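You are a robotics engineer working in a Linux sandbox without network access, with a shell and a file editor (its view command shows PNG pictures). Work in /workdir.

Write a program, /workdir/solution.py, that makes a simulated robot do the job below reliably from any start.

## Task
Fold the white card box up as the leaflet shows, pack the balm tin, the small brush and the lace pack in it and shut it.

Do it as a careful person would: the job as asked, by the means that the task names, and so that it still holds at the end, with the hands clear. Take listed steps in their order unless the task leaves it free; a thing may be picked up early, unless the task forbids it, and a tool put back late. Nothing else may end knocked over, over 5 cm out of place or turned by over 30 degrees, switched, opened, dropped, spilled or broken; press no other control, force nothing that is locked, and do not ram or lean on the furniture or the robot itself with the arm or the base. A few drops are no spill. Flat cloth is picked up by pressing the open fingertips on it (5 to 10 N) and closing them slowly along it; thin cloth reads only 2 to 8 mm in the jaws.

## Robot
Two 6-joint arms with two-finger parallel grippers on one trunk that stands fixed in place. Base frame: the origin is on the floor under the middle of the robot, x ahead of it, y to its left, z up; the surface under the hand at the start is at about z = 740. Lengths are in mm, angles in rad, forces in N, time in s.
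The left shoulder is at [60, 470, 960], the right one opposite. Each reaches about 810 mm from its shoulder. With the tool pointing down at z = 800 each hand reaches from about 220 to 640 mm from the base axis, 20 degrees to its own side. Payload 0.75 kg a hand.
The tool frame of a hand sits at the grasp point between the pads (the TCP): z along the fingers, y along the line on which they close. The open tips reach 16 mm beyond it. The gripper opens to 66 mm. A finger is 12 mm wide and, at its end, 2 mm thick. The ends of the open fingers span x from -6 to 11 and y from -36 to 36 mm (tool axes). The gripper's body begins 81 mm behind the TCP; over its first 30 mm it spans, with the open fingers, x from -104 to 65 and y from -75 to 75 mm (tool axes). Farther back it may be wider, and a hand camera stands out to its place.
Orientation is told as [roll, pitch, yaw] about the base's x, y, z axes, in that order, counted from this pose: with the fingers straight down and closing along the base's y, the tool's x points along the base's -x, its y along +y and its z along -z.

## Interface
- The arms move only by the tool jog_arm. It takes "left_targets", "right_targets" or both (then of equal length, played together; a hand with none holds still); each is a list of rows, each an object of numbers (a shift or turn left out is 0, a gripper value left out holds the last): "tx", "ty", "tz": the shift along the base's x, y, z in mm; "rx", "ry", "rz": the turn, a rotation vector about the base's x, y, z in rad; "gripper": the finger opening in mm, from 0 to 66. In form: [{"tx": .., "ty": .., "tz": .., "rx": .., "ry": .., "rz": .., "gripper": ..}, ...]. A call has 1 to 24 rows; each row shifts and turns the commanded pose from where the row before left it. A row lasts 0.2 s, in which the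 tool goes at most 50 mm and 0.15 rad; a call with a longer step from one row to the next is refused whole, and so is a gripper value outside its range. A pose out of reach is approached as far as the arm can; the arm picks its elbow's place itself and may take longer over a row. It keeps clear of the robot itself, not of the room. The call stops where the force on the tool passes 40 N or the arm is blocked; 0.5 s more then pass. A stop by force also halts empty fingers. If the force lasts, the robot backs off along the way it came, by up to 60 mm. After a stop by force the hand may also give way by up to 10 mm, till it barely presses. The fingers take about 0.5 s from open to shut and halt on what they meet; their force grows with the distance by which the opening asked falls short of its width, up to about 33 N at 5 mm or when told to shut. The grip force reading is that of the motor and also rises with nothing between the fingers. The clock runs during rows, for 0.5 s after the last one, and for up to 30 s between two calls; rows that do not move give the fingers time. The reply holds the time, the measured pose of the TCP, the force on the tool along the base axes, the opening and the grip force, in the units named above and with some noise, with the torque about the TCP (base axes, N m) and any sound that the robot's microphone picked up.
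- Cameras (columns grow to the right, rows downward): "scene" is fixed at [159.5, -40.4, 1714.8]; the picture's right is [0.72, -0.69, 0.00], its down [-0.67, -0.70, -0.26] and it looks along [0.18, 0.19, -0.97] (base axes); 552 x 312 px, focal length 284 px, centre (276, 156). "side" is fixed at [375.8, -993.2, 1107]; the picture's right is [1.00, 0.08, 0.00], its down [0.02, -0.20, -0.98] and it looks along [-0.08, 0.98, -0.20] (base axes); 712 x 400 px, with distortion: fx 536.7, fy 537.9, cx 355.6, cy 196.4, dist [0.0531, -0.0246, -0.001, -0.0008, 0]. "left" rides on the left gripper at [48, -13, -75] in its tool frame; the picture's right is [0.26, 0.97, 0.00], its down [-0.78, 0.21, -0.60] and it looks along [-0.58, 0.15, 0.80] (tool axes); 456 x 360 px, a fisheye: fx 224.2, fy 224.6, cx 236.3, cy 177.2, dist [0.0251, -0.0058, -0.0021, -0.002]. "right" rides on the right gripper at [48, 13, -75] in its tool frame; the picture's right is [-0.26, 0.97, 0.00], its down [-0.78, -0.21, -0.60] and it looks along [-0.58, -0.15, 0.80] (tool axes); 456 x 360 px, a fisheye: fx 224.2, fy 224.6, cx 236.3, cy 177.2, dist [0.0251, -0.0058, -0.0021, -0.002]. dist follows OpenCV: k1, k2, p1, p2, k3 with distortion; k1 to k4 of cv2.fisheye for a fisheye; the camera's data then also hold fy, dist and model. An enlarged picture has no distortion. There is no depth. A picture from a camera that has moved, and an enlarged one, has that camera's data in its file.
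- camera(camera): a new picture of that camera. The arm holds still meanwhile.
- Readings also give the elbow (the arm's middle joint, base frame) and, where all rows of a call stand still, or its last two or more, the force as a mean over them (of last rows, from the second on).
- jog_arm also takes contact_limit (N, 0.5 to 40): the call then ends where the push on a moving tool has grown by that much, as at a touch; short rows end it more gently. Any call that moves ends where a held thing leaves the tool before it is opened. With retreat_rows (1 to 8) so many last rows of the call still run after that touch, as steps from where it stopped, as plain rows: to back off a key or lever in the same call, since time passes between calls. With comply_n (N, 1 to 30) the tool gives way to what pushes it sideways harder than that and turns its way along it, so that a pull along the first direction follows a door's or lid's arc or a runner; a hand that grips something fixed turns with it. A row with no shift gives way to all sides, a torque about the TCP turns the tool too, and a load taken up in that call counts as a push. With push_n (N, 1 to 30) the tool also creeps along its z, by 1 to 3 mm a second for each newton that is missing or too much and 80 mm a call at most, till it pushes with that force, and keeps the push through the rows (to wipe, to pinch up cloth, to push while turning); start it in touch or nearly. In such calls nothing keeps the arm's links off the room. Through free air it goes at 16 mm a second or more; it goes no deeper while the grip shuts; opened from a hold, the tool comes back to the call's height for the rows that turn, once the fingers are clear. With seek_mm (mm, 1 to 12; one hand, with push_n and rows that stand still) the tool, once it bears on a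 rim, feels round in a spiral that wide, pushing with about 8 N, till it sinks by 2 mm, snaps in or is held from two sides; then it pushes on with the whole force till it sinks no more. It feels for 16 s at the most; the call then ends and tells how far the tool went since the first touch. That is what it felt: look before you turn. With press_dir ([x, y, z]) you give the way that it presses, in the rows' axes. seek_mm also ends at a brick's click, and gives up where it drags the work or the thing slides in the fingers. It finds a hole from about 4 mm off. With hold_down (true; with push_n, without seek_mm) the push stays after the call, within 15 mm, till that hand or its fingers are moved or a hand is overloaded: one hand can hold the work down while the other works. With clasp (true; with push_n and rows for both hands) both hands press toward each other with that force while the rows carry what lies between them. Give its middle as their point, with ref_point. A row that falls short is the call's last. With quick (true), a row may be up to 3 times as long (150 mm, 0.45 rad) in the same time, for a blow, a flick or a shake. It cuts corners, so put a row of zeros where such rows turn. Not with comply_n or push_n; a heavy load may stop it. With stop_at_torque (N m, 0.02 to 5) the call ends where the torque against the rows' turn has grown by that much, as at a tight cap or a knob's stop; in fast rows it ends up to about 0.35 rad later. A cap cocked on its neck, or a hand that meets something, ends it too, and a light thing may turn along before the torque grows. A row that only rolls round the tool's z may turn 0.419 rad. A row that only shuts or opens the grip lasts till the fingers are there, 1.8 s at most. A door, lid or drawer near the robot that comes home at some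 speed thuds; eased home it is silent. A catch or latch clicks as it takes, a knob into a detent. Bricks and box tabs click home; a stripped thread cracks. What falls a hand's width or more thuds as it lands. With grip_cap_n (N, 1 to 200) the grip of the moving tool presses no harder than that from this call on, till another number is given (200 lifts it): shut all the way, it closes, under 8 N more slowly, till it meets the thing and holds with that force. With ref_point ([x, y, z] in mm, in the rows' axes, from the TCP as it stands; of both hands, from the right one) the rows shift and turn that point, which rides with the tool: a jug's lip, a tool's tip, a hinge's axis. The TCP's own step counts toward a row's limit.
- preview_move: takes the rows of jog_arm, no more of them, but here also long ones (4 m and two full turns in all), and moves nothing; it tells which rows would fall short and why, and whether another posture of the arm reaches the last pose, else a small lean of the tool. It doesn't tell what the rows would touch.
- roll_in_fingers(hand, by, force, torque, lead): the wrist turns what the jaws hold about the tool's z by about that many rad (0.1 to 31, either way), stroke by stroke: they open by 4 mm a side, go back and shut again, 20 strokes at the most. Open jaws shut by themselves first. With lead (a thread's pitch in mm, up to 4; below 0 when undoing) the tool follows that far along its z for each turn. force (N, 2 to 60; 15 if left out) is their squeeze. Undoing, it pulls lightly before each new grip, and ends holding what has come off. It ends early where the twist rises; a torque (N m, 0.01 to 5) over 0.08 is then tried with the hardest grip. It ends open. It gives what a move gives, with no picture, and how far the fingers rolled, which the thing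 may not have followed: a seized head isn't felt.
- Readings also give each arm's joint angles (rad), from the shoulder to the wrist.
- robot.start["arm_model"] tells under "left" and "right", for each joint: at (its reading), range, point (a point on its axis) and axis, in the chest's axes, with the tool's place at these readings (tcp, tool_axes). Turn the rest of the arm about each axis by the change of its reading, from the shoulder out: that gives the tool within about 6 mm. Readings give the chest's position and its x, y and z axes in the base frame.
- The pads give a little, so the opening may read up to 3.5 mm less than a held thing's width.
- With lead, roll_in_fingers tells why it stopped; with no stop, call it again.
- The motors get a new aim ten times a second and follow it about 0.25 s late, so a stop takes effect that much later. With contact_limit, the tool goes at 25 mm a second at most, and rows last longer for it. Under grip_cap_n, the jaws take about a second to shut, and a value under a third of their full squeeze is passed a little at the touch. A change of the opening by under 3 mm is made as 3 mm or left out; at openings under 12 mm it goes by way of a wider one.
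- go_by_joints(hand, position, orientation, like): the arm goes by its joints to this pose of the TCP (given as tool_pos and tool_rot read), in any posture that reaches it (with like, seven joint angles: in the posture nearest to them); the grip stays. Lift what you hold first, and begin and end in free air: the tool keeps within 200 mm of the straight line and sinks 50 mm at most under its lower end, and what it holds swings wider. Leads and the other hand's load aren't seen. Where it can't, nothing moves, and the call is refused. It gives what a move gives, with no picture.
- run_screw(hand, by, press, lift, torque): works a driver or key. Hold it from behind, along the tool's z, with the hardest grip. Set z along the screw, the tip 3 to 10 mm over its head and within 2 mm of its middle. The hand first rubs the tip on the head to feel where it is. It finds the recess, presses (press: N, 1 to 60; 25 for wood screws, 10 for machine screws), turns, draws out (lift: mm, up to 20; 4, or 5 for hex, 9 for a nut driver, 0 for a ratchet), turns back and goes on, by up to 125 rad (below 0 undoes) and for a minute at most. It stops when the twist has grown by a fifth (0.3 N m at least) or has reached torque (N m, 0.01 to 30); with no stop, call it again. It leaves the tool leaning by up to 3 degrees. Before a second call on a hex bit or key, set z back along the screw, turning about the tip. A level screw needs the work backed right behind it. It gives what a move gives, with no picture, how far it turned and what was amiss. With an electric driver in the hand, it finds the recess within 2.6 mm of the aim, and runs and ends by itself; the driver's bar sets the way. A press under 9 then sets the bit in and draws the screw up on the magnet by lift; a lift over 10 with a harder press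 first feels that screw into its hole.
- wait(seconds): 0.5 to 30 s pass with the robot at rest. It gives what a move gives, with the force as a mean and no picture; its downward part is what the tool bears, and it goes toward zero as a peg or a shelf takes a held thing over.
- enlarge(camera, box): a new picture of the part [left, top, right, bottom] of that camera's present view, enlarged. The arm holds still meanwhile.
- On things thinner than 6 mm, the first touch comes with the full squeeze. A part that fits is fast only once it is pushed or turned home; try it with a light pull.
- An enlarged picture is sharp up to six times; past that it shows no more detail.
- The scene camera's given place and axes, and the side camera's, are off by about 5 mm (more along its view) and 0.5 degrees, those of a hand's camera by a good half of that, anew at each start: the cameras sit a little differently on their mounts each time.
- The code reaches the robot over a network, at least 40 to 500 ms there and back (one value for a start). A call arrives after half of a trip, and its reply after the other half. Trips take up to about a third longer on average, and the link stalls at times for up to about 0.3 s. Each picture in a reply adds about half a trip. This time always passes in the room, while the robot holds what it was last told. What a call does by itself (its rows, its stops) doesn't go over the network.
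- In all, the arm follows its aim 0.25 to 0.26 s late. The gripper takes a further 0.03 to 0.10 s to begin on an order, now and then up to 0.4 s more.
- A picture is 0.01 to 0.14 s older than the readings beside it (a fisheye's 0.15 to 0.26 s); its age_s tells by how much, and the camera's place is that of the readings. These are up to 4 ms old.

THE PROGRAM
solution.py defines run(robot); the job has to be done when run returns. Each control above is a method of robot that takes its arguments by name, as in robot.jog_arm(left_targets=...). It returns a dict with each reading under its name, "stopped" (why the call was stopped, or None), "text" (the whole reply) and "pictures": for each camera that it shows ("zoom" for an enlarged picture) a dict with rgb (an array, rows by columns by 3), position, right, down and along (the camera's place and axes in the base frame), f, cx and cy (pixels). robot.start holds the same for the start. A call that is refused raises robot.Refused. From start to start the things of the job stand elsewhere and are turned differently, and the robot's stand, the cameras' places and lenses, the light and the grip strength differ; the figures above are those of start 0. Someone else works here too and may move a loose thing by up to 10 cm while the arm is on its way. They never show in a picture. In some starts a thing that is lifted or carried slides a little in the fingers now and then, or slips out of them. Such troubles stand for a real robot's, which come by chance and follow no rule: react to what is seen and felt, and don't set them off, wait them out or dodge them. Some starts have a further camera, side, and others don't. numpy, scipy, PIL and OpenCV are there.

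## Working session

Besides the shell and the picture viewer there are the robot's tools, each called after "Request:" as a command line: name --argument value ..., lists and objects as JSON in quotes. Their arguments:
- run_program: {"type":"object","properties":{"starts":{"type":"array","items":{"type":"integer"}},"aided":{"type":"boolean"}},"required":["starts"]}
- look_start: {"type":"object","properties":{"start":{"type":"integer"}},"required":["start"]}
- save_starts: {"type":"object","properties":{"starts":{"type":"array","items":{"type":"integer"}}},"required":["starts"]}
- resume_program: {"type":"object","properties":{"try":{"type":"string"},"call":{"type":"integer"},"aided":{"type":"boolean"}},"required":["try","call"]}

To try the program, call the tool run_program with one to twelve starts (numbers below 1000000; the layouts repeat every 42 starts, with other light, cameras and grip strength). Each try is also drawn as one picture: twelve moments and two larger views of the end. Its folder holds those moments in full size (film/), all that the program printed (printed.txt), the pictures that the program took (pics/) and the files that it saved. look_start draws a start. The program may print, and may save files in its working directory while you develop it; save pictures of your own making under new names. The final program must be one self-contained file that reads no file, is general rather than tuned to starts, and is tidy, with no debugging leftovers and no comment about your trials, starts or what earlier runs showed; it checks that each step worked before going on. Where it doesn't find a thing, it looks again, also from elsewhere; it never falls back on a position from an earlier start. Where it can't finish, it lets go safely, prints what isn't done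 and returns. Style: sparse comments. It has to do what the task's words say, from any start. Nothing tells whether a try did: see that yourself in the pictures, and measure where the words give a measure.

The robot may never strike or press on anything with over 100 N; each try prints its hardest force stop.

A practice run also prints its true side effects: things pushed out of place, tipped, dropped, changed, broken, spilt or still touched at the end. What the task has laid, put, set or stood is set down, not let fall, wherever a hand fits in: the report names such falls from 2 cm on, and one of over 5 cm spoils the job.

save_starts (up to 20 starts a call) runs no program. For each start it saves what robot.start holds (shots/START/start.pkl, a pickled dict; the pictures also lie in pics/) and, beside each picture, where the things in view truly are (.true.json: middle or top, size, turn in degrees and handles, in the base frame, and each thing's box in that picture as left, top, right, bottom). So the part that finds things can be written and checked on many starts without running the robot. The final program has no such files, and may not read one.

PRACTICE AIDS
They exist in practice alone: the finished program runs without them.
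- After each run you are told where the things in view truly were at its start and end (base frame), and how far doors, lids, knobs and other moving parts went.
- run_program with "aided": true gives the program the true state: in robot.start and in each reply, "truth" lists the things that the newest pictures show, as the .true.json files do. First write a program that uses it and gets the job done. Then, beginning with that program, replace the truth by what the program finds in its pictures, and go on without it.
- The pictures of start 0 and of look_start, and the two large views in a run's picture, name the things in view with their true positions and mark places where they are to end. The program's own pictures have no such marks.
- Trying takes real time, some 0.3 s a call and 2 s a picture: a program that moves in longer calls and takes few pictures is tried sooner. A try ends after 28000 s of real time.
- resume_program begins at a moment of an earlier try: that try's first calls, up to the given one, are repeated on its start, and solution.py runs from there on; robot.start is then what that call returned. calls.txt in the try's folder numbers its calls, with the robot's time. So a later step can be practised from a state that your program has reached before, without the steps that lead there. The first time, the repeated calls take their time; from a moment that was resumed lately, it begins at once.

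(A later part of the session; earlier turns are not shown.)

```bash
cd /workdir/dev; cat p35_track.py p38_bench.py p40_arm.py p45_body.py
```

```text
def whiteness(view):
    """1 on the card's faces, 0 on wood and cut edges, nan on the robot."""
    warm = (view.colour[..., 0] - view.colour[..., 2]) / (view.grey + 6)
    level = np.percentile(view.grey, 90)
    white = np.percentile(warm[view.grey > 0.6 * level], 8) + 0.04
    shade = view.grey / (cv2.morphologyEx(view.grey, cv2.MORPH_CLOSE, disc(5)) + 1)
    image = (1 - (warm - white) / 0.45).clip(0, 1) * ((shade - 0.35) / 0.55).clip(0, 1)
    dark = (view.grey < 0.36 * level) & ((warm < white + 0.25) | (view.grey < 0.15 * level))
    image[cv2.dilate(cv2.morphologyEx(dark.astype(np.uint8), cv2.MORPH_OPEN, disc(3)), disc(2)) > 0] = np.nan
    return image.astype(np.float32)


class Evidence:
    """For each direction and pixel, how much speaks for an end of the card near by."""

    def __init__(self, view):
        self.view, self.white, self.layers, steps = view, whiteness(view), {}, []
        for angle in np.arange(8) * np.pi / 8:
            n, t = 1.7 * vec(np.cos(angle), np.sin(angle)), 2 * vec(np.sin(angle), -np.cos(angle))
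            a, b, c, d = (cv2.warpAffine(self.white, np.c_[np.eye(2), by], (view.w, view.h), borderMode=cv2.BORDER_REPLICATE)
                          for by in (n + t, n - t, t - n, -t - n))
            steps.append((a + b - c - d) / 2)
        steps = np.array(steps + [-step for step in steps])
        self.known = ~np.isnan(steps) & view.inside(np.stack(np.meshgrid(np.arange(view.w), np.arange(view.h)), -1), 3)
        self.steps = np.nan_to_num(steps).clip(0, 0.6)

    def score(self, uv, n, slack=2):
        if slack not in self.layers:
            self.layers[slack] = self.known * np.array(
                [(cv2.dilate(step, disc(slack)) + cv2.dilate(step, disc(slack // 2))) / 2 - 0.22 for step in self.steps])
        layer = np.round(np.arctan2(n[:, 1], n[:, 0]) * 8 / np.pi).astype(int) % 16
        ij = np.round(uv).astype(int)
        return self.layers[slack][layer, ij[..., 1].clip(0, self.view.h - 1), ij[..., 0].clip(0, self.view.w - 1)].sum(-1)


PART = {"left": slice(0, 6), "right": slice(6, 12), "scene": slice(12, 18), "pose": slice(18, 21),
        "hinges": slice(21, 35), "wobble": slice(35, 41)}
JOINT_DOUBT = np.radians([1.5, 0.7, 0.7, 3.5, 2.5, 3.0])


class Tracker:
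    """Kalman filter over the joints' and the scene camera's offsets, the box's place and its creases' angles."""

    def __init__(self):
        self.x = np.zeros(41)
        self.cov = np.diag(np.r_[JOINT_DOUBT, JOINT_DOUBT, 5, 5, 8, [0.009] * 3, [1] * 3, [0.3] * 14, [1] * 6] ** 2)

    @property
    def pose(self):
        return planar(*self.x[PART["pose"]], TABLE + HALF)

    @property
    def angles(self):
        return dict(zip(HINGES, self.x[PART["hinges"]]))

    def doubt(self, name):
        i = PART["hinges"].start + HINGES.index(name)
        return np.sqrt(self.cov[i, i])

    def reset(self, part, value, spread):
        self.x[part], self.cov[part], self.cov[:, part] = value, 0, 0
        self.cov[part, part] = np.diag(np.square(spread))

    def expect(self, name, angle, spread):
        i = PART["hinges"].start + HINGES.index(name)
        self.reset(slice(i, i + 1), angle, [spread])

    def moved(self, far=10.0, angle=4.0, to=None):
        to = self.pose if to is None else to
        self.reset(PART["pose"], (*to[:2, 3], yaw_of(to)), (far, far, angle))

    def shaken(self, names, spread):
        for name in names:
            self.expect(name, self.angles[name], np.hypot(self.doubt(name), spread))

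    def camera(self, given, arm):
        """The camera's true frame, and how it shifts and turns with each entry of the state."""
        moves = np.zeros((6, len(self.x)))
        if arm is None:
            offset = self.x[PART["scene"]]
            T = frame(rot(offset[3:]) @ given[:3, :3], given[:3, 3] + offset[:3])
            centres = [("scene", T[:3, 3])]
        else:
            T, centres = arm.true(given @ inv(arm.lens)) @ arm.mount, []
            _, axes, points = chain(arm.hand, arm.joints + arm.offsets)
            moves[:, PART[arm.hand]] = np.vstack([np.cross(points, axes).T, axes.T])
        wobble, pivot = self.x[PART["wobble"]], apply(T, 100 * EZ)
        for part, centre in centres + [("wobble", pivot)]:
            moves[:, PART[part]] = np.block([[np.eye(3), np.cross(centre, np.eye(3)).T], [np.zeros((3, 3)), np.eye(3)]])
        spin = np.radians(1) * np.r_[np.cross(self.pose[:3, 3], EZ), EZ]
        moves[:, PART["pose"]] = -np.c_[np.eye(6)[:, :2], spin]
        return frame(p=wobble[:3]) @ about(rot(wobble[3:]), pivot) @ T, moves

    def search_pose(self, evidence, camera, spread):
        view = evidence.view
        mm = np.linalg.norm(camera[:3, 3] - self.pose[:3, 3]) / view.focal[0]
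        firm = np.ones(len(NAMES), bool)
        for name in HINGES:
            firm[carried_by(name)] &= self.doubt(name) < 8
        reach, start = 2.5 * spread, self.x[PART["pose"]].copy()
        while True:
            step = max(reach[0] / 12, 2.5 * mm)
            C = inv(camera) @ self.pose
            *border, panel = card_borders(panel_frames(self.angles), inv(C)[:3, 3], view.focal[0])
            P, along, off = (v[firm[panel]][::2] for v in border)
            shifts = grid(*[np.arange(-reach[0], reach[0] + 1, step)] * 2, [0])
            best = (-np.inf,)
            for yaw in np.arange(-reach[2], reach[2] + 0.1, step / 3):
                place = self.x[PART["pose"]] + yaw * EZ
                C = inv(camera) @ planar(*place, TABLE + HALF)
                uv = view.pixel(apply(C, P) + (shifts @ camera[:3, :3])[:, None])
                score = evidence.score(uv, view.normals(C, P, along, off)[1], int(np.clip(0.8 * step / mm, 2, 12)))
                score = score - 0.2 * (((place + shifts - start) / spread) ** 2).sum(1)
                best = max(best, (score.max(), *(place + shifts[score.argmax()])))
            self.x[PART["pose"]] = best[1:]
            if step <= 2.5 * mm:
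                return
            reach = 1.6 * vec(step, step, step / 3)

    def search_hinges(self, evidence, camera):
        loose = [name for name in HINGES if self.doubt(name) > 3]
        view, C, start = evidence.view, inv(camera) @ self.pose, self.angles
        for name in loose * (2 if len(loose) > 1 else 1):
            scores, spread = [], self.doubt(name)
            for angle in np.arange(max(-15 if "ear" in name else -1, start[name] - 3 * spread), min(115, start[name] + 3 * spread), 2.5):
                border = card_borders(panel_frames({**self.angles, name: angle}), inv(C)[:3, 3], view.focal[0])
                score = evidence.score(*view.normals(C, *border[:3]))
                scores.append((score - 0.3 * ((angle - start[name]) / spread) ** 2, angle))
            self.x[PART["hinges"].start + HINGES.index(name)] = max(scores, default=(0, start[name]))[1]

    def measure(self, view, white, camera, moves, reach):
        """Distances from the model's borders to the picture's, and how the state changes them."""
        frames, C = panel_frames(self.angles), inv(camera) @ self.pose
        P, along, off, panel = card_borders(frames, inv(C)[:3, 3], view.focal[0])
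        uv, n = view.normals(C, P, along, off)
        steps = np.arange(-reach - 2, reach + 2.01, 0.5)
        profile = sum(sample(white, (uv + k * n[:, ::-1] * (1, -1))[:, None] + steps[:, None] * n[:, None])
                      for k in (-1.5, 0, 1.5)) / 3
        drop, at = profile[:, :-5] - profile[:, 5:], steps[:-5] + 1.25
        open_to_view = view.inside(uv, 4) & ~np.isnan(drop[:, abs(at) < 2]).any(1)
        drop = np.nan_to_num(drop)
        best = (drop.clip(0, 0.6) * np.exp(-0.5 * (at / reach) ** 2) + 0.2 * drop).argmax(1)
        weight = drop.clip(0) ** 3 * (abs(at - at[best][:, None]) < 1.6) + 1e-9
        found = open_to_view & (drop[np.arange(len(P)), best] > 0.2)
        W = apply(self.pose, P)
        g = np.stack([((view.pixel(apply(inv(camera), W + 0.01 * e)) - uv) * n).sum(1) * 100 for e in np.eye(3)], 1)
        A = -np.hstack([g, np.cross(W, g)]) @ moves
        for k, name in enumerate(HINGES):
            F, (_, point, axis, _) = self.pose @ frames[k + 1], PANELS[name]
            swing = np.cross(F[:3, :3] @ vec(*axis, 0), W - apply(F, (*point, 0)))
            A[:, PART["hinges"].start + k] = np.isin(panel, carried_by(name)) * (swing * g).sum(1) * np.radians(1)
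        return A[found], (weight @ at / weight.sum(1))[found], panel[found], panel[open_to_view]

    def fit(self, evidence, arm):
        """The state and its covariance fitted to a picture, with each panel's matched and visible border points."""
        view, before = evidence.view, self.x.copy()
        camera, moves = self.camera(view.pose, arm)
        spread = np.sqrt(np.diag(moves @ self.cov @ moves.T))
        lever = np.c_[np.eye(3), np.cross(np.eye(3), self.pose[:3, 3]).T] @ moves
        far = np.sqrt(np.diag(lever @ self.cov @ lever.T)[:2].max())
        rough = np.degrees(spread[3:5].max()) > 1
        if far > 2.5:
            self.search_pose(evidence, camera, vec(far, far, np.degrees(spread[5])))
        self.search_hinges(evidence, camera)
        trust = inv(self.cov)
        for reach in (24, 16, 10, 7) * int(rough) + (5, 4, 3, 2):
            A, y, found, visible = self.measure(view, evidence.white, *self.camera(view.pose, arm), reach)
            change = np.zeros(len(before))
            for k in range(5):
                scale = max(0.7, reach / (1.5 + k))
                weight = 1 / (2.5 * scale * (1 + ((y - A @ change) / scale) ** 2)) ** 2
                H = A.T @ (A * weight[:, None]) + trust
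                change = np.linalg.solve(H, A.T @ (weight * y) - trust @ (self.x - before))
            self.x += change
        fitted, self.x[:] = self.x.copy(), before
        return fitted, inv(H), *(np.bincount(p, minlength=len(NAMES)) for p in (found[abs(y - A @ change) < 1.2], visible))

    def update(self, view, arm, share=0.6):
        """Takes in a picture, unless the outline doesn't match it. Panels that alone don't match are sought afresh."""
        self.reset(PART["wobble"], 0, vec(0.6, 0.6, 0.6, 0.004, 0.004, 0.004))
        evidence, before = Evidence(view), (self.x.copy(), self.cov.copy())
        best = _, _, matched, visible = self.fit(evidence, arm)
        astray = [n for n in HINGES if n != "top" and matched[INDEX[n]] < 0.45 * visible[INDEX[n]] - 3]
        if 0 < len(astray) < 5:
            for name in astray:
                self.expect(name, self.angles[name], 12 if name[:3] in ("sid", "fro") else 35)
            again = self.fit(evidence, arm)
            if again[2].sum() > matched.sum() + 6 and (again[3] - again[2]).sum() < (visible - matched).sum() - 6:
                best = again
        self.matched, self.visible = best[2:]
        good = self.matched.sum() >= max(35, (share - 0.1 * (self.angles["front"] > 80)) * self.visible.sum())
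        good &= max(best[0][PART["hinges"]][HINGES.index(name)] for name in ("back", "front", "sideL", "sideR")) < 102
        self.x[:], self.cov = best[:2] if good else before
        return good

    def decide(self, view, *guesses):
        """Takes in a scene picture with the set of angles (and their spreads) that fits it best."""
        before, results = (self.x.copy(), self.cov.copy()), []
        for guess in guesses:
            self.x[:], self.cov = before[0], before[1].copy()
            for name, (angle, spread) in guess.items():
                self.expect(name, angle, spread)
            good = self.update(view, None)
            results.append((good, good * (2 * self.matched.sum() - self.visible.sum()), self.x.copy(), self.cov))
        good, _, self.x[:], self.cov = max(results, key=lambda result: result[:2])
        return good


# name: length, width and height; then the length, width, bottom and top of what stands out in a picture
THINGS = {"lace pack": ((85, 36, 19), (85, 36, 0, 19)), "small brush": ((100, 32, 20), (95, 28, 8, 19)),
          "balm tin": ((52, 52, 20), (52, 52, 0, 20))}


def outline_of(name, length, width):
    if name == "balm tin":
        return np.array([(np.cos(a), np.sin(a)) for a in np.arange(20) * np.pi / 10]) * length / 2
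    return np.array([(-1, -1), (1, -1), (1, 1), (-1, 1)]) * vec(length, width) / 2


def footprint(name, pose):
    return apply(pose, np.pad(outline_of(name, *THINGS[name][0][:2]), ((0, 0), (0, 1))))


def card_polygons(pose, angles):
    return [apply(pose @ F, [(*p, 0) for p in PANELS[n][3]]) for n, F in zip(NAMES, panel_frames(angles))]


def ramp(x, none, full):
    return ((x - none) / (full - none)).clip(0, 1)


class Patch:
    """A picture laid flat on the table's plane, with what stands out from the ground's colour."""

    def __init__(self, view, camera, low, high, cell):
        self.eye, self.low, self.cell = camera[:3, 3], vec(*low), cell
        self.xy = np.stack(np.meshgrid(*[np.arange(a, b, cell) for a, b in zip(low, high)], indexing="ij"), -1)
        uv = view.pixel(apply(inv(camera), np.dstack([self.xy, np.full(self.xy.shape[:2], TABLE)])))
        colour = sample(view.colour, uv)
        self.known = view.inside(uv, 1) & (sample(view.fingers(), uv) == 0)
        self.grey = colour.mean(-1)
        self.hue = np.log(colour + 6) @ np.array([[-1, -0.5], [0, 1], [1, -0.5]])

    def mask(self, polygons, grow=0.0):
        """The cells that these solids hide."""
        out = np.zeros(self.known.shape, np.uint8)
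        for P in polygons:
            flat = self.eye[:2] + (P[:, :2] - self.eye[:2]) * (self.eye[2] - TABLE) / (self.eye[2] - P[:, 2:]).clip(5)
            cv2.fillConvexPoly(out, cv2.convexHull(np.round((flat - self.low)[:, ::-1] / self.cell * 16).astype(np.int32)), 1, shift=4)
        return cv2.dilate(out, disc(grow / self.cell)) > 0

    def on_table(self, ground):
        """Takes the wood's colour from the given cells; notes what speaks for each thing within and against it around."""
        cool, green = np.moveaxis(self.hue - np.median(self.hue[ground & self.known], 0), -1, 0)
        level = cv2.morphologyEx(cv2.blur(self.grey, (3, 3)), cv2.MORPH_CLOSE, disc(26 / self.cell))
        dark, blue = ramp(self.grey / (level + 1), 0.82, 0.52), ramp(cool, 0.47, 0.57) * (green < 0.04)
        tinted = ramp(np.hypot(np.where(cool > 0, cool, cool / 2), green), 0.13, 0.27)
        self.green, self.busy = ramp(green, 0.1, 0.2) * (cool > 0.2), np.maximum(tinted, dark)
        self.cues = {"lace pack": (blue, tinted), "balm tin": (self.busy * (1 - blue), self.busy),
                     "small brush": (np.maximum(dark * (1 - blue) * (1 - self.green), ramp(cool, -0.13, -0.23)), self.busy)}

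    def on_card(self, ground):
        """The same inside the box, where shade tells nothing."""
        cool, green = np.moveaxis(cv2.blur(self.hue, (3, 3)) - np.median(self.hue[ground & self.known], 0), -1, 0)
        rim = ramp(self.grey / (cv2.morphologyEx(self.grey, cv2.MORPH_OPEN, disc(4 / self.cell)) + 1), 1.15, 1.3)
        blue, warm = ramp(cool, 0.22, 0.36), ramp(cool, -0.14, -0.26)
        tin = np.maximum(ramp(cv2.blur(green, (5, 5)), 0.03, 0.07), rim) * (1 - blue) * (1 - warm)
        self.cues = {"lace pack": (blue, blue), "small brush": (warm, warm), "balm tin": (tin, tin)}

    def solid(self, name, pose):
        length, width, bottom, top = THINGS[name][1]
        return apply(pose, [(*p, z) for p in outline_of(name, length, width) for z in (bottom, top)])

    def match(self, name, near, yaws, reach):
        """The best place for a thing's outline within reach of a point, and how well it fits there (up to 1)."""
        fill, round_it = self.cues[name]
        fill = cv2.morphologyEx(fill.astype(np.float32), cv2.MORPH_CLOSE, disc(3.5 / self.cell))
        fill, round_it = np.where(self.known, fill, 0.4), np.where(self.known, round_it, 0.15)
        i, j = np.round((near[:2] - self.low) / self.cell).astype(int)
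        half, best = int(75 / self.cell), (-np.inf,)
        for yaw in yaws[:1] if name == "balm tin" else yaws:
            shape = [self.solid(name, planar(*self.xy[i, j], yaw))]
            inner, outer = (np.pad(self.mask(shape, grow), half)[i:i + 2 * half + 1, j:j + 2 * half + 1] for grow in (0, 7))
            ring = outer & ~inner
            score = cv2.filter2D(fill, -1, inner / inner.sum()) - cv2.filter2D(round_it, -1, ring / ring.sum())
            score[np.linalg.norm(self.xy - near[:2], axis=-1) > reach] = -1
            best = max(best, (score.max(), *self.xy[np.unravel_index(score.argmax(), score.shape)], yaw))
        return planar(*best[1:]), best[0]

    def find(self, name, near, reach):
        pose, _ = self.match(name, near, np.arange(0, 180, 10.0), reach)
        return self.match(name, pose[:3, 3], yaw_of(pose) + np.arange(-8, 8.1, 2), 12)


class Bench:
    """Where the table is bare, and how high the things on and round it may stand."""

    def __init__(self, patch, movable):
        self.low, self.cell = patch.low, patch.cell
        bare = ((patch.busy < 0.6) & patch.known | movable).astype(np.uint8)
        bare = cv2.morphologyEx(cv2.morphologyEx(bare, cv2.MORPH_CLOSE, disc(1)), cv2.MORPH_OPEN, disc(2))
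        parts = cv2.connectedComponents(bare)[1]
        bare = parts == np.bincount(parts[movable & (parts > 0)]).argmax()
        x, y = patch.xy[..., 0], patch.xy[..., 1]
        middle = abs(y[0] - 150) < 350
        self.front = np.median(x[bare.argmax(0), 0][middle])
        self.end = np.percentile(y[0, -1 - bare[:, ::-1].argmax(1)][bare.any(1)], 90)
        bare = np.where(x < self.front + 20, (x > 190) & (y < self.end), bare)
        inward, outward = (cv2.distanceTransform(m.astype(np.uint8), cv2.DIST_L2, 5) for m in (bare, ~bare))
        self.room = (inward - outward) * self.cell
        flat = bare | (cv2.blur(patch.green, (9, 9)) > 0.3)
        girth = cv2.dilate(cv2.distanceTransform((~flat).astype(np.uint8), cv2.DIST_L2, 5), disc(24 / self.cell)) * self.cell
        height = np.where(flat, 0, np.where(girth < 30, 60, 45 + 1.3 * girth))
        height = np.where(x < 195, 100 * (x < 175), np.where(y > self.end + 10, 900, height.clip(0, 280)))
        self.height = cv2.blur(cv2.dilate(height.astype(np.float32), disc(14 / self.cell)), (3, 3))
        self.fixed = self.room, self.height

    def clutter(self, outlines):
        """Counts these low things among the obstacles, in place of those given before."""
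        free = np.ones(self.room.shape, np.uint8)
        for P in outlines:
            cv2.fillConvexPoly(free, np.round((P[:, :2] - self.low)[:, ::-1] / self.cell).astype(np.int32), 0)
        far = cv2.distanceTransform(free, cv2.DIST_L2, 5).clip(0, 999) * self.cell
        self.room, self.height = np.minimum(self.fixed[0], far), np.maximum(self.fixed[1], 22 * (far < 10))

    def at(self, layer, P):
        ij = np.round((P[..., :2] - self.low) / self.cell).astype(int)
        return layer[ij[..., 0].clip(0, layer.shape[0] - 1), ij[..., 1].clip(0, layer.shape[1] - 1)]


def stance(K, at, lean=0.0, pitch=0.0, flip=False, side=0.0):
    """Fingertip frame, closing along K's x and leaning toward it; the point side mm along the jaws is put at at."""
    R = turn(EY, lean) @ turn(EX, pitch) @ turn(EZ, -90) @ DOWN
    return K @ frame(R @ turn(EZ, 180 * flip), vec(*at) - side * R[:, 1])


class Arm:
    """One arm. Its poses are frames midway between the fingertips, with the joints' offsets taken out."""

    def __init__(self, robot, hand, offsets):
        self.robot, self.hand, self.offsets, self.clicks = robot, hand, offsets, 0
        self.note(robot.start)
        self.lens = self.mount = self.other = None

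    def note(self, reply):
        def get(key):
            return np.array(reply[f"{self.hand}_{key}"], float)
        self.read = frame(Rotation.from_euler("xyz", get("tool_rot")).as_matrix() @ DOWN, get("tool_pos"))
        self.joints = get("joint angles")[[0, 1, 3, 4, 5, 6]]
        self.force, self.torque = get("ft_force"), get("wrist_torque")
        self.width, self.squeeze = float(get("width")), float(get("grasp_force"))
        self.clicks += reply["text"].partition("heard")[2].split("\n")[0].count("click")

    def true(self, read):
        return chain(self.hand, self.joints + self.offsets)[0] @ inv(chain(self.hand, self.joints)[0]) @ read

    @property
    def pose(self):
        return self.true(self.read) @ TIP

    def solve(self, T):
        return joints_for(self.hand, T @ inv(TIP))

    def raw(self, T, near):
        """What the readings tell when the fingertips are at T, and the joints' true angles there."""
        q = nearest_wrist(self.solve(T), near)
        return chain(self.hand, q - self.offsets)[0] @ inv(chain(self.hand, q)[0]) @ T @ inv(TIP), q

    def picture(self):
        return View(self.robot.camera(camera=self.hand)["pictures"][self.hand])

    def send(self, rows, **options):
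        for i in range(0, len(rows), 24):
            reply = self.robot.jog_arm(**{self.hand + "_targets": rows[i:i + 24]}, **options)
            self.note(reply)
            self.other.note(reply)
            if reply["stopped"]:
                return False
        return True

    def play(self, poses, grips=None, start=None, step=38.0, swing=7.0, **options):
        """Through these poses in one go, counted from start (else from where the hand is)."""
        A, rows = self.pose if start is None else start, []
        P, q = self.raw(A, self.joints)
        for i, B in enumerate(poses):
            far, angle = gap(A, B)
            count = int(max(far / step, angle / swing)) + 1
            for k in range(count):
                Q, q = self.raw(between(A, B, (k + 1) / count), q)
                move = np.r_[Q[:3, 3] - P[:3, 3], log_rot(Q[:3, :3] @ P[:3, :3].T)]
                parts = int(max(np.linalg.norm(move[:3]) / 49, np.linalg.norm(move[3:]) / 0.148)) + 1
                row = dict(zip(("tx", "ty", "tz", "rx", "ry", "rz"), map(float, move / parts)))
                if grips is not None and grips[i] is not None:
                    row["gripper"] = float(np.clip(grips[i], 0, 66))
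                rows, P = rows + [row] * parts, Q
            A = B
        return self.send(rows, **options)

    def go(self, T, grip=None, within=1.5, tries=4, **options):
        """To a pose in free air, correcting till it is there."""
        T, stops = self.tipped(T, 594), 0
        for _ in range(tries):
            stops += not self.play([T], [grip], **options)
            if stops > 1:
                return False
            far, angle = gap(self.pose, T)
            if far < within and angle < within / 2:
                break
        return gap(self.pose, T)[0] < max(8, within)

    def loaded(self):
        return self.width > 8 and self.squeeze > 5

    def nudge(self, by, grip=None, **options):
        return self.play([frame(p=by) @ self.pose], [grip], **options)

    def grip(self, width, cap=200):
        return self.send([{"gripper": float(width)}], grip_cap_n=cap)

    def tipped(self, T, span=562.0):
        """T, leant toward the shoulder about its fingertips as far as the reach asks for."""
        axis = unit(np.cross(T[:3, 3] - SHOULDER[self.hand], EZ))
        for angle in range(0, 50, 2):
            leant = about(turn(axis, angle), T[:3, 3]) @ T
            if np.linalg.norm(apply(leant, -216 * EZ) - SHOULDER[self.hand]) < span:
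                break
        return leant

    def strain(self, poses):
        """How awkward runs of poses are for the joints: 0 if easy, over 10 if they can't be done."""
        poses = np.asarray(poses)
        q = self.solve(poses)
        q[..., 3::2] = np.unwrap(q[..., 3::2], axis=-2)
        room = np.minimum(q - JOINT_LOW, JOINT_HIGH - q).min((-1, -2))
        span = np.linalg.norm(poses[..., :3, 3] - 216 * poses[..., :3, 2] - SHOULDER[self.hand], axis=-1).max(-1)
        worst = np.max([(0.35 - room) / 0.3, (0.45 - q[..., 4].min(-1)) / 0.4, (span - 555) / 45], 0)
        return 10 * worst.clip(0) ** 2

    def travel(self, T, grip=None, height=TABLE + 130, within=4.0):
        """Up, across by the joints' way, and down to T."""
        first, top = (self.tipped(raised(P, max(0, height - P[2, 3])), 590) for P in (self.pose, T))
        poses = [first]
        start, end = nearest_wrist(self.solve(poses[0]), self.joints), self.solve(top)
        count = int(abs(end - start).max() / 0.35) + 1
        for k in range(1, count):
            R = chain(self.hand, start + (end - start) * k / count)[0][:3, :3]
            poses.append(frame(R, between(poses[0], top, k / count)[:3, 3]))
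        self.play(poses + [top], [None] + [grip] * len(poses))
        if gap(self.pose, top)[0] > 30 and not self.go(top, grip, 15):
            raise Stuck(f"the {self.hand} arm is held up on its way")
        return self.go(T, grip, within)

    def press(self, force, most=50.0, over=None):
        """Down in small steps till the reading has that force; with a frame given, the tips are kept over it."""
        while self.force[2] < force and most > 0:
            step = float(np.clip((force + 1 - self.force[2]) / (4 if self.force[2] < 7 else 6), 0.7, 4.0))
            most -= step
            x, y = (0, 0) if over is None else ((over - self.pose)[:2, 3] / 2).clip(-1.5, 1.5)
            if not self.send([{"tx": float(x), "ty": float(y), "tz": -step}]):
                return False
        if self.force[2] > force + 7:
            self.send([{"tz": float(self.force[2] - force - 3) / 6}])
        return most > 0

    def slide(self, T, force):
        """Along the table to T, keeping up the press."""
        for _ in range(int(gap(self.pose, T)[0] / 25 + gap(self.pose, T)[1] / 8) + 4):
            far, angle = gap(self.pose, T)
            if far < 3 and angle < 1.5:
                break
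            B = between(self.pose, T, 1 / max(1, far / 25, angle / 8))
            B[2, 3] = self.pose[2, 3] + np.clip((self.force[2] - force) / 4, -2, 3)
            if not self.play([B], step=9, swing=3):
                return False
        return True


def block(x, y, h, step=14.0):
    axes = [np.linspace(a, b, int(np.ceil((b - a) / step)) + 1) for a, b in (x, y, (-h[1], -h[0]))]
    P = np.stack(np.meshgrid(*axes), -1).reshape(-1, 3)
    return P[((P == P.min(0)) | (P == P.max(0))).any(1)]


BODY = np.vstack([block((-30, 30), (-75, 75), (97, 121)), block((-112, -30), (-24, 24), (106, 158)),
                  block((30, 68), (-36, 36), (76, 120)), block((-36, 36), (-36, 36), (121, 250), 20)])


def gripper(opening):
    """Points on the gripper's surface, in the fingertip frame."""
    h = np.arange(0, 97, 8.0)
    wide, thick = np.interp(h, (0, 20, 62), (5, 10, 30)), np.interp(h, (0, 62), (2, 26))
    fingers = [np.stack([a * wide, b * (opening / 2 + c * thick), -h], 1)
               for a in (-1, 0, 1) for b in (-1, 1) for c in (0, 1)]
    return np.vstack(fingers + [BODY])


def clearance(P, Q):
    return cKDTree(P).query(Q)[0].min()
```

```bash
cd /workdir/dev; cat p60_cell.py p64_things.py
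```

```text
BOX = np.eye(4)


class Move:
    """One way to do a step: frames that a hand passes through, with its opening and a price on top."""

    def __init__(self, arm, poses, opening, price=0.0, **how):
        self.arm, self.poses, self.opening, self.price = arm, np.array(poses), opening, price
        self.__dict__.update(how)

    def points(self, least=0.0):
        hand = gripper(self.opening)
        return np.vstack([apply(T, hand[-hand[:, 2] >= least]) for T in self.poses])

    def underside(self):
        P = self.points()
        P = P[np.argsort(P[:, 2])]
        return P[np.unique(np.round(P[:, 0] / 16) + 1000 * np.round(P[:, 1] / 16), return_index=True)[1]]


def spread_over(places, points):
    return points @ places[:, :3, :3].swapaxes(1, 2) + places[:, None, :3, 3]


def nearness(tree, points, room):
    return (max(0, room - tree.query(points, distance_upper_bound=room)[0].min()) / (room / 4)) ** 2


def keep_off(moves, points, room=8.0, least=60.0):
    """Adds a price to each move for bringing the hand, from so far above its tips on, near to these points."""
    tree = cKDTree(points)
    for move in moves:
        move.price += nearness(tree, move.points(least), room)
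    return moves


def alone(moves):
    return [(0, move) for move in moves]


def together(first, second):
    trees, points = [cKDTree(move.points()) for move in first], [move.points() for move in second]
    return [(nearness(tree, P, 32), a, b) for a, tree in zip(first, trees) for b, P in zip(second, points)]


def pins(arm, xs, ys, angles):
    """Ways to hold the box down with two fingertips; of the given rows, earlier ones hold better."""
    moves = [Move(arm, [stance(BOX, (x, y, HALF), 0, pitch * HANDED[arm.hand], flip)], 60, pitch / 40 + abs(y - ys[0]) / 40)
             for x, y, pitch, flip in grid(xs, ys, (12, 22, 32), (0, 1))]
    card = card_points(angles)
    return sorted(keep_off(moves, card[card[:, 2] > 10], 8, 0), key=lambda move: move.price)[:36]


class Cell:
    """The two arms and what they know of the bench."""

    def __init__(self, robot):
        self.robot, self.box, self.bench, self.things, self.loose = robot, Tracker(), None, {}, list(THINGS)
        self.left, self.right = self.arms = [Arm(robot, hand, self.box.x[PART[hand]]) for hand in SHOULDER]
        self.left.other, self.right.other = self.right, self.left

    def park(self, *arms):
        for arm in arms:
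            T = frame(DOWN, (270, -470 * HANDED[arm.hand], TABLE + 360))
            if gap(arm.pose, T)[0] > 40:
                arm.travel(T, None, self.headroom() + 40, 30)

    def scene(self, middle=None, across=None):
        """A scene picture; with a point given, an enlarged one of so many mm round it."""
        if middle is None:
            return View(self.robot.camera(camera="scene")["pictures"]["scene"])
        whole = View(self.robot.start["pictures"]["scene"])
        half = min(across / np.linalg.norm(whole.pose[:3, 3] - middle) * whole.focal[0], whole.h) / 2 * vec(whole.w / whole.h, 1)
        corner = (whole.project(middle) - half).clip(0, vec(whole.w, whole.h) - 2 * half)
        return View(self.robot.enlarge(camera="scene", box=[int(v) for v in (*corner, *corner + 2 * half)])["pictures"]["zoom"])

    def picture(self, arm):
        view = arm.picture()
        arm.lens = inv(arm.read) @ view.pose if arm.lens is None else arm.lens
        arm.mount = find_mount(view, arm.lens, arm.width) if arm.mount is None else arm.mount
        return view

    def overlook(self):
        """Finds the box from above, with both arms out of the way."""
        self.park(*self.arms)
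        for far, angle, loose, share in ((6, 2, 0, 0.6), (25, 10, 6, 0.6), (70, 25, 12, 0.6), (25, 10, 0, 0.5)):
            self.box.moved(far, angle)
            self.box.shaken([name for name in HINGES if name != "top"], loose)
            if self.box.update(self.scene(apply(self.box.pose, (0, 55, 0)), 500 + 2 * far), None, share):
                return
        raise Stuck("the box can't be made out")

    def look(self, arm):
        view = arm.picture()
        if self.box.update(view, arm):
            return True
        self.box.moved(20, 8)
        return self.box.update(view, arm)

    def hover(self, arm, T, grip=66):
        """Goes to a frame given on the box, and looks at the box from there."""
        for _ in range(4):
            far, angle = gap(arm.pose, self.box.pose @ T)
            if far > 100 or angle > 60:
                arm.travel(self.box.pose @ T, grip, self.headroom(), 8)
            else:
                arm.go(self.box.pose @ T, grip, 6, 2)
            if not self.look(arm):
                self.overlook()
            elif gap(arm.pose, self.box.pose @ T)[0] < 25:
                return True
        arm.travel(self.box.pose @ T, grip, self.headroom())
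        return False

    def inspect(self, arm, hinge, views):
        """Looks from one of these frames after the other, till the hinge's angle is known."""
        for T in views:
            if self.bump(Move(arm, [T], 66), self.box.pose[None])[0] < 20:
                self.hover(arm, T)
                if self.box.doubt(hinge) < 3.5:
                    return
        self.overlook()

    def headroom(self):
        return TABLE + max(110, card_points(self.box.angles)[:, 2].max() + 40)

    def calibrate(self, arm):
        """Looks at the blank from several postures, which shows the offsets of the arm's joints."""
        if arm is self.left:
            views = ((0, 70, 180, 0, 0, 0), (30, -10, 120, 35, 25, 0), (-20, 130, 130, -30, -20, 15), (0, 120, 130, 110, 0, -20),
                     (0, 0, 120, 170, -20, 0))
        else:
            views = ((0, -190, 170, 180, 0, 15), (-40, -170, 130, 140, 20, 15), (40, -170, 130, 215, -15, 15))
        for x, y, z, heading, lean, pitch in views:
            at = apply(self.box.pose, (x, y, z))[:2] - SHOULDER[arm.hand][:2]
            at = SHOULDER[arm.hand][:2] + at * min(1, 640 / np.linalg.norm(at))
            arm.travel(arm.tipped(stance(planar(*at, heading), z * EZ, lean, pitch)), 66, within=15)
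            view = self.picture(arm)
            if arm.mount is not None:
                self.box.update(view, arm)
        if arm.mount is None:
            arm.mount = arm.lens

    def survey(self):
        for arm in self.arms:
            self.picture(arm)
        self.park(*self.arms)
        whole = self.scene()
        for y in (250, 150, 350):
            self.box.moved(70, 22, planar(420, y, 0))
            if self.box.update(whole, None):
                break
        self.overlook()
        self.calibrate(self.left)
        self.overlook()
        self.chart(self.scene())

    def chart(self, whole):
        """Finds the loose things and the bare table."""
        patch = Patch(whole, self.box.camera(whole.pose, None)[0], (100, -560), (900, 840), 3.0)
        card = card_polygons(self.box.pose, self.box.angles)
        movable = patch.mask(card, 7)
        patch.on_table(patch.mask(card, 40) & ~movable)
        for name in THINGS:
            hidden = patch.known & movable
            patch.known &= ~hidden
            self.things[name] = patch.find(name, vec(450, 0), 380)[0]
            movable |= patch.mask([patch.solid(name, self.things[name])], 12)
        self.bench = Bench(patch, movable)

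    def bump(self, move, places, loose=True):
        """How near a move, with its frames set on each of these places, comes to obstacles and to the table's edge."""
        P = spread_over(places, move.underside())
        high = self.bench.at(self.bench.height if loose else self.bench.fixed[1], P)
        depth = np.where(high > 10, high + TABLE + 10 - P[..., 2], 0).max(1).clip(0)
        beyond = np.where(P[..., 2] < TABLE + 12, self.bench.front + 16 - P[..., 0], 0).max(1).clip(0)
        return (depth / 4.5) ** 2 + (beyond / 5) ** 2

    def cost(self, move, places, loose=True):
        return move.price + move.arm.strain(places[:, None] @ move.poses) + self.bump(move, places, loose)

    def rank(self, ways, places):
        """The cost of each way (a price, and a move for one hand or for each) at each place."""
        costs = {move: self.cost(move, places) for move in {move for way in ways for move in way[1:]}}
        return np.array([price + sum(costs[move] for move in moves) for price, *moves in ways])

    def choose(self, ways):
        return ways[self.rank(ways, self.box.pose[None]).argmin()][1:]

    def place_for(self, steps, later=(), angles=None, start=None):
        """The best place for the box: the steps (each a list of ways) have to go well there, the later ones should."""
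        start, bench = self.box.pose if start is None else start, self.bench
        angles = self.box.angles if angles is None else angles
        yaws = np.arange(-45, 46, 9.0) if max(angles.get("sideL", 0), angles.get("sideR", 0)) > 60 else [yaw_of(start)]
        spots = np.r_[[(*start[:2, 3], yaw_of(start))], grid(np.arange(275, 600, 15.0), np.arange(-60, 420, 15.0), yaws)]
        outline = card_points(angles, 14)
        outline = outline[outline[:, 2] < 70][::5]
        places, halfway = (np.array([planar(*p, TABLE + HALF) for p in s]) for s in (spots, (spots + spots[0]) / 2))
        room, passing = (bench.at(bench.room, spread_over(T, outline)).min(1) for T in (places, halfway))
        total = ((20 - room).clip(0) / 6) ** 2 + ((min(8, room[0]) - passing).clip(0) / 4) ** 2
        total += ((bench.front + 70 - spots[:, 0]).clip(0) / 5) ** 2 + 1.5 + np.linalg.norm(spots[:, :2] - spots[0, :2], axis=1) / 200
        total[0] = ((3 - room[0]).clip(0) / 4) ** 2
        for weight, most, group in ((1.0, np.inf, steps), (0.3, 8.0, later)):
            for ways in group:
                keep = total <= np.partition(total, min(len(total) - 1, 60))[:61].max() + 10
                places, total = places[keep], total[keep]
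                total += weight * self.rank(ways, places).min(0).clip(0, most)
        DEV["total"] = total.min()
        return places[total.argmin()]

    def ready_for(self, steps, later=(), enough=0.0):
        """Shifts the box to where these steps go well, unless they cost no more than enough where it is."""
        room = self.bench.at(self.bench.room, apply(self.box.pose, card_points(self.box.angles, 14))).min()
        if room > 3 and sum(self.rank(ways, self.box.pose[None]).min() for ways in steps) < enough:
            return False
        goal = self.place_for(steps, later)
        far, angle = gap(goal, self.box.pose)
        if far > 12 or angle > 5:
            say(now(), "shift", fmt(self.box.pose), fmt(goal), round(DEV["total"], 1))
            before = self.box.pose
            self.shift(goal)
            for name in set(self.things) - set(self.loose):
                self.things[name] = self.box.pose @ inv(before) @ self.things[name]
        return far > 12 or angle > 5

    def pin(self, move):
        """Holds the box down with two fingertips."""
        self.hover(move.arm, raised(move.poses[0], 70), move.opening)
        move.arm.go(raised(self.box.pose @ move.poses[0], 8), within=4, tries=2)
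        move.arm.press(20)

    def holding(self, move):
        """Whether the hand still stands on the box; if so, its press is made good."""
        return gap(move.arm.pose, self.box.pose @ move.poses[0])[0] < 20 and move.arm.press(18, 12)

    def unpin(self, move):
        if move.arm.pose[2, 3] > TABLE + 50:
            return
        move.arm.play([move.arm.pose @ frame(p=-25 * EZ), raised(move.arm.pose @ frame(p=-60 * EZ), 25)])

    def holds(self):
        """Ways to take hold of the box: by a standing side wall, or else with two fingertips on its floor."""
        moves = []
        for name, s in (("sideL", -1), ("sideR", 1)):
            for flip, pitch, y in grid((0, 1), (-30, -15, 0, 15, 30), (-15, 15)):
                T = stance(BOX, (s * 91.5, y, 24), 0, pitch, flip)
                if self.box.angles[name] > 60:
                    moves.append(Move(self.left, [T], 34, abs(pitch) / 30, wall=name))
                    moves.append(Move(self.right, [T], 34, abs(pitch) / 30, wall=name))
        if not moves:
            moves = [Move(self.left, [stance(planar(0, 0, heading, HALF), 0 * EZ, 0, pitch)], 66, abs(pitch) / 30, wall=None)
                     for heading, pitch in grid(np.arange(0, 360, 45), (-20, 0, 20))]
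        return keep_off(moves, card_points(self.box.angles))

    def shift(self, goal, far=10.0, angle=4.0):
        for _ in range(3):
            off = gap(self.box.pose, goal)
            if off[0] < far and off[1] < angle:
                return
            moves = self.holds()
            for share in (1, 0.7, 0.4):
                stop = between(self.box.pose, goal, share)
                costs = [self.cost(move, np.array([self.box.pose, stop])).sum() for move in moves]
                if min(costs) < 9:
                    break
            move = moves[int(np.argmin(costs))]
            arm, T = move.arm, move.poses[0]
            self.park(arm.other)
            self.hover(arm, raised(T, 75), move.opening)
            if move.wall:
                arm.go(self.box.pose @ T, within=3)
                arm.grip(0, 25)
                lift, first = arm.pose[2, 3] + 2 - (stop @ T)[2, 3], self.box.pose
                arm.play([raised(between(first, stop, k / 8) @ T, lift) for k in range(1, 9)], step=16, swing=4)
                arm.go(raised(stop @ T, lift), within=4, tries=2)
                self.box.moved(8, 3, arm.pose @ inv(T))
                self.box.shaken([move.wall], 3)
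                arm.grip(move.opening)
            else:
                arm.go(raised(self.box.pose @ T, 8), within=4, tries=2)
                arm.press(16)
                arm.slide(stop @ T, 15)
                self.box.moved(15, 6, arm.pose @ inv(T))
            arm.nudge(75 * EZ)
            if not self.look(arm):
                self.overlook()
            far, angle = far + 3, angle + 1


BERTHS = {"small brush": (-22, -22), "lace pack": (-30, 26), "balm tin": (50, 16)}


def body_of(name):
    """Points on a thing's surface."""
    length, width, height = THINGS[name][0]
    P = block((-length / 2, length / 2), (-width / 2, width / 2), (-height, 0), 9)
    if name == "balm tin":
        P[:, :2] *= width / 2 / np.linalg.norm(P[:, :2], axis=1, keepdims=True).clip(width / 2)
    return P


class Carrier:
    """Finds, takes and sets down the things that are to be packed."""

    def __init__(self, cell):
        self.cell = cell

    def spot(self, name, view, arm, reach):
        """Looks for a thing in a picture, round its last known place: on the table and on the box's floor."""
        cell, near = self.cell, self.cell.things[name][:3, 3]
        patch = Patch(view, cell.box.camera(view.pose, arm)[0], near[:2] - reach - 70, near[:2] + reach + 70, 1 + reach / 150)
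        floor, *walls = card_polygons(cell.box.pose, cell.box.angles)
        seen = patch.known & ~patch.mask([patch.solid(n, T) for n, T in cell.things.items() if n != name], 3)
        room = cell.bench.at(cell.bench.fixed[0], patch.xy)
        table, inside = seen & (room > 0) & ~patch.mask([floor] + walls, 4), seen & patch.mask([floor]) & ~patch.mask(walls, 2)
        bare = (room > 10) & (patch.xy[..., 0] > cell.bench.front + 15)
        pose, fit = None, 0
        for patch.known, ground, settle, lift in ((table, table & bare, patch.on_table, 0), (inside, inside, patch.on_card, 2 * HALF)):
            if ground.sum() > 200:
                settle(ground)
                found, quality = patch.find(name, near, reach)
                if DEV.get("both"): say(name, lift, fmt(found), "%.2f" % quality)
                if quality > fit:
                    pose, fit = raised(found, lift), quality
        if fit > 0.42:
            cell.things[name] = pose
        if fit: trace_thing(name, pose, fit, arm)
        return fit > 0.42

    def search(self, name):
        """Looks for a thing from above in ever wider circles, then with the hands' cameras."""
        cell = self.cell
        cell.park(*cell.arms)
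        for reach in (40, 160, 400):
            if self.spot(name, cell.scene(cell.things[name][:3, 3], 2 * reach + 160), None, reach):
                return True
        for arm in cell.arms:
            above = stance(planar(350, -130 * HANDED[arm.hand], 90), (0, 0, 260))
            arm.travel(arm.tipped(above), 66, cell.headroom(), 15)
            found = self.spot(name, arm.picture(), arm, 260)
            cell.park(arm)
            if found:
                return True
        return False

    def is_packed(self, name, slack=0.0):
        """Whether a thing lies in the box and leaves room for the lid's wings and flap."""
        x, y, _ = apply(inv(self.cell.box.pose), footprint(name, self.cell.things[name])).T
        return max(abs(x).max() - 85, -56 - y.min(), y.max() - 69) < slack

    def others(self, name):
        return np.vstack([apply(T, body_of(n)) for n, T in self.cell.things.items() if n != name])

    def round_about(self, name):
        box = self.cell.box
        card = apply(box.pose, card_points(box.angles))
        return np.r_[self.others(name), card[card[:, 2] > TABLE + 5]]

    def grasps(self, name):
        """Ways to hold a thing, in its own frame, priced for taking it where it lies."""
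        here, best = self.cell.things[name], []
        headings = np.arange(0, 360, 30) if name == "balm tin" else (90, 270)
        near = cKDTree(apply(inv(here), self.round_about(name)))
        for arm in self.cell.arms:
            for lean, pitch in grid(vec(-1, 0, 1) * (5 if name == "small brush" else 12), (-30, -15, 0, 15, 30)):
                moves = [Move(arm, [stance(planar(0, 0, heading, 0), (0, 0, 1 + abs(lean) / 2 + abs(pitch) / 12), lean, pitch)], 60,
                              (lean / 7) ** 2 + (pitch / 22) ** 2, heading=heading) for heading in headings]
                for move in moves:
                    move.price = self.cell.cost(move, here[None], False)[0] + nearness(near, move.points(), 5)
                best += sorted(moves, key=lambda move: move.price)[:2]
        return sorted(best, key=lambda move: move.price)[:40]

    def stowing(self, name):
        """Ways to set a thing down at its berth in the box."""
        moves = []
        for grasp in self.grasps(name):
            for heading in (90, 270):
                berth = planar(*BERTHS[name], heading - grasp.heading, HALF)
                moves.append(Move(grasp.arm, berth @ grasp.poses, THINGS[name][0][1] + 6, grasp.price, grasp=grasp, berth=berth))
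        box = self.cell.box
        return alone(keep_off(keep_off(moves, card_points(box.angles), 6, 20), apply(inv(box.pose), self.others(name)), 3, 0))

    def into_box(self, name):
        move, = self.cell.choose(self.stowing(name))
        return move.grasp, self.cell.box.pose @ move.berth

    def aside(self, name, keep_out, closer=False):
        """The grasp and the free spot that together cost least."""
        goals, prices = self.free_spots(name, keep_out, closer)
        options = [(prices + self.cell.cost(move, goals, False), move) for move in self.grasps(name)[:20]]
        costs, move = min(options, key=lambda option: option[0].min())
        return move, goals[costs.argmin()]

    def free_spots(self, name, keep_out, closer):
        """Places on the bare table, clear of the other things and of the given outlines, and their prices."""
        bench, here = self.cell.bench, self.cell.things[name]
        spots = grid(np.arange(bench.front + 45, 700, 18.0), np.arange(-380, 420, 18.0), np.arange(0, 360, 30.0))
        spots = spots[bench.at(bench.room, spots) > 30]
        places = np.array([planar(*p) for p in spots])
        rim = block(*[(-a / 2, a / 2) for a in vec(*THINGS[name][0][:2]) + (0, 30)], (0, 0), 20)
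        P = spread_over(places, rim)
        room = np.minimum(bench.at(bench.room, P), P[..., 0] - bench.front - 8).min(1)
        room = np.minimum(room, cKDTree(np.r_[self.others(name), keep_out][:, :2]).query(P[..., :2])[0].min(1) - 14)
        reach = np.min([np.linalg.norm(spots[:, :2] - at[:2], axis=1) for at in SHOULDER.values()], 0)
        way = np.linalg.norm(spots[:, :2] - (self.cell.box.pose if closer else here)[:2, 3], axis=1)
        prices = ((14 - room).clip(0) / 5) ** 2 + (way + 2.5 * (reach - 540).clip(0)) / (40 if closer else 170)
        keep = np.argsort(prices)[:500]
        return places[keep], prices[keep]

    def take(self, name, planner):
        """Picks a thing up for the goal that the planner gives; tells the grasp and the goal."""
        cell, width, sought = self.cell, THINGS[name][0][1], False
        for _ in range(8):
            here = cell.things[name]
            move, goal = planner()
            arm, T = move.arm, move.poses[0]
            cell.park(arm.other)
            arm.travel(raised(here @ T, 70), 66, cell.headroom(), 6)
            sought = not self.spot(name, arm.picture(), arm, 50) and not sought
            if sought:
                if not self.search(name):
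                    raise Stuck(f"the {name} can't be found")
                continue
            turned = (yaw_of(cell.things[name]) - yaw_of(here) + 90) % 180 - 90
            cell.things[name] = frame(turn(EZ, yaw_of(here) + turned * (name != "balm tin")), cell.things[name][:3, 3])
            if gap(here, cell.things[name])[0] > 25 or gap(here, cell.things[name])[1] > 20:
                continue
            here = cell.things[name]
            arm.go(raised(here @ T, 26), min(66, width + 24), 2)
            if arm.go(raised(here @ T, 6), within=2.5, tries=2):
                arm.press(7, 14, here @ T)
            if arm.pose[2, 3] < (here @ T)[2, 3] + 5:
                arm.grip(0, 25)
                trace("taken", arm, here)
                if arm.loaded() and arm.width < width + 5:
                    return arm, inv(here) @ arm.pose, goal
                arm.grip(66)
            arm.nudge(70 * EZ)
        raise Stuck(f"the {name} can't be picked up")

    def height_between(self, name, start, goal):
        """How high a thing has to be lifted on its way, for its own sake and for the hand's."""
        bench, P, reach = self.cell.bench, self.round_about(name), THINGS[name][0][0] / 2
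        line = np.linspace(start[:2, 3], goal[:2, 3], 30)
        spare = np.interp(cKDTree(line).query(P[:, :2])[0], (reach + 12, reach + 40, 130, 150), (0, 90, 90, 300))
        fixed = bench.at(bench.fixed[1], line[:, None] + grid(*[(-reach / 2, 0, reach / 2)] * 2))
        return max(10, min(fixed.max(), 80), (P[:, 2] - TABLE - spare).max()) + 13

    def carry(self, name, planner):
        """Moves a thing to the planner's goal; False if it is lost on the way."""
        arm, T, goal = self.take(name, planner)
        level = TABLE + T[2, 3] + self.height_between(name, self.cell.things[name], goal)
        T[:2, 3] -= (T[:2, 3] @ unit(T[:2, 1])) * unit(T[:2, 1])
        last, down = arm.pose, goal @ T
        for move in (lambda: arm.go(raised(last, level - last[2, 3]), within=4, tries=3),
                     lambda: arm.travel(raised(down, level - down[2, 3]), None, level, 3),
                     lambda: arm.go(raised(down, 13), within=2.5, tries=3),
                     lambda: arm.press(max(arm.force[2], 2) + 5, 24, down)):
            move()
            trace("carried", arm, goal)
            if not arm.loaded():
                say(now(), "LOST", name)
                arm.nudge(40 * EZ, 66)
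                return False
        self.cell.things[name] = goal
        arm.grip(max(arm.width, THINGS[name][0][1] - 3) + 8)
        arm.play([arm.pose @ frame(p=-25 * EZ), raised(arm.pose @ frame(p=-50 * EZ), 40)])
        return True

    def clear(self, keep_out):
        """Sets aside the things that lie near these points."""
        cell, tree = self.cell, cKDTree(keep_out[:, :2])
        for name in sorted(THINGS, key=lambda n: cell.things[n][1, 3]):
            for _ in range(4):
                if tree.query(footprint(name, cell.things[name])[:, :2])[0].min() > 14:
                    break
                self.carry(name, lambda: self.aside(name, keep_out))
                self.search(name)
```

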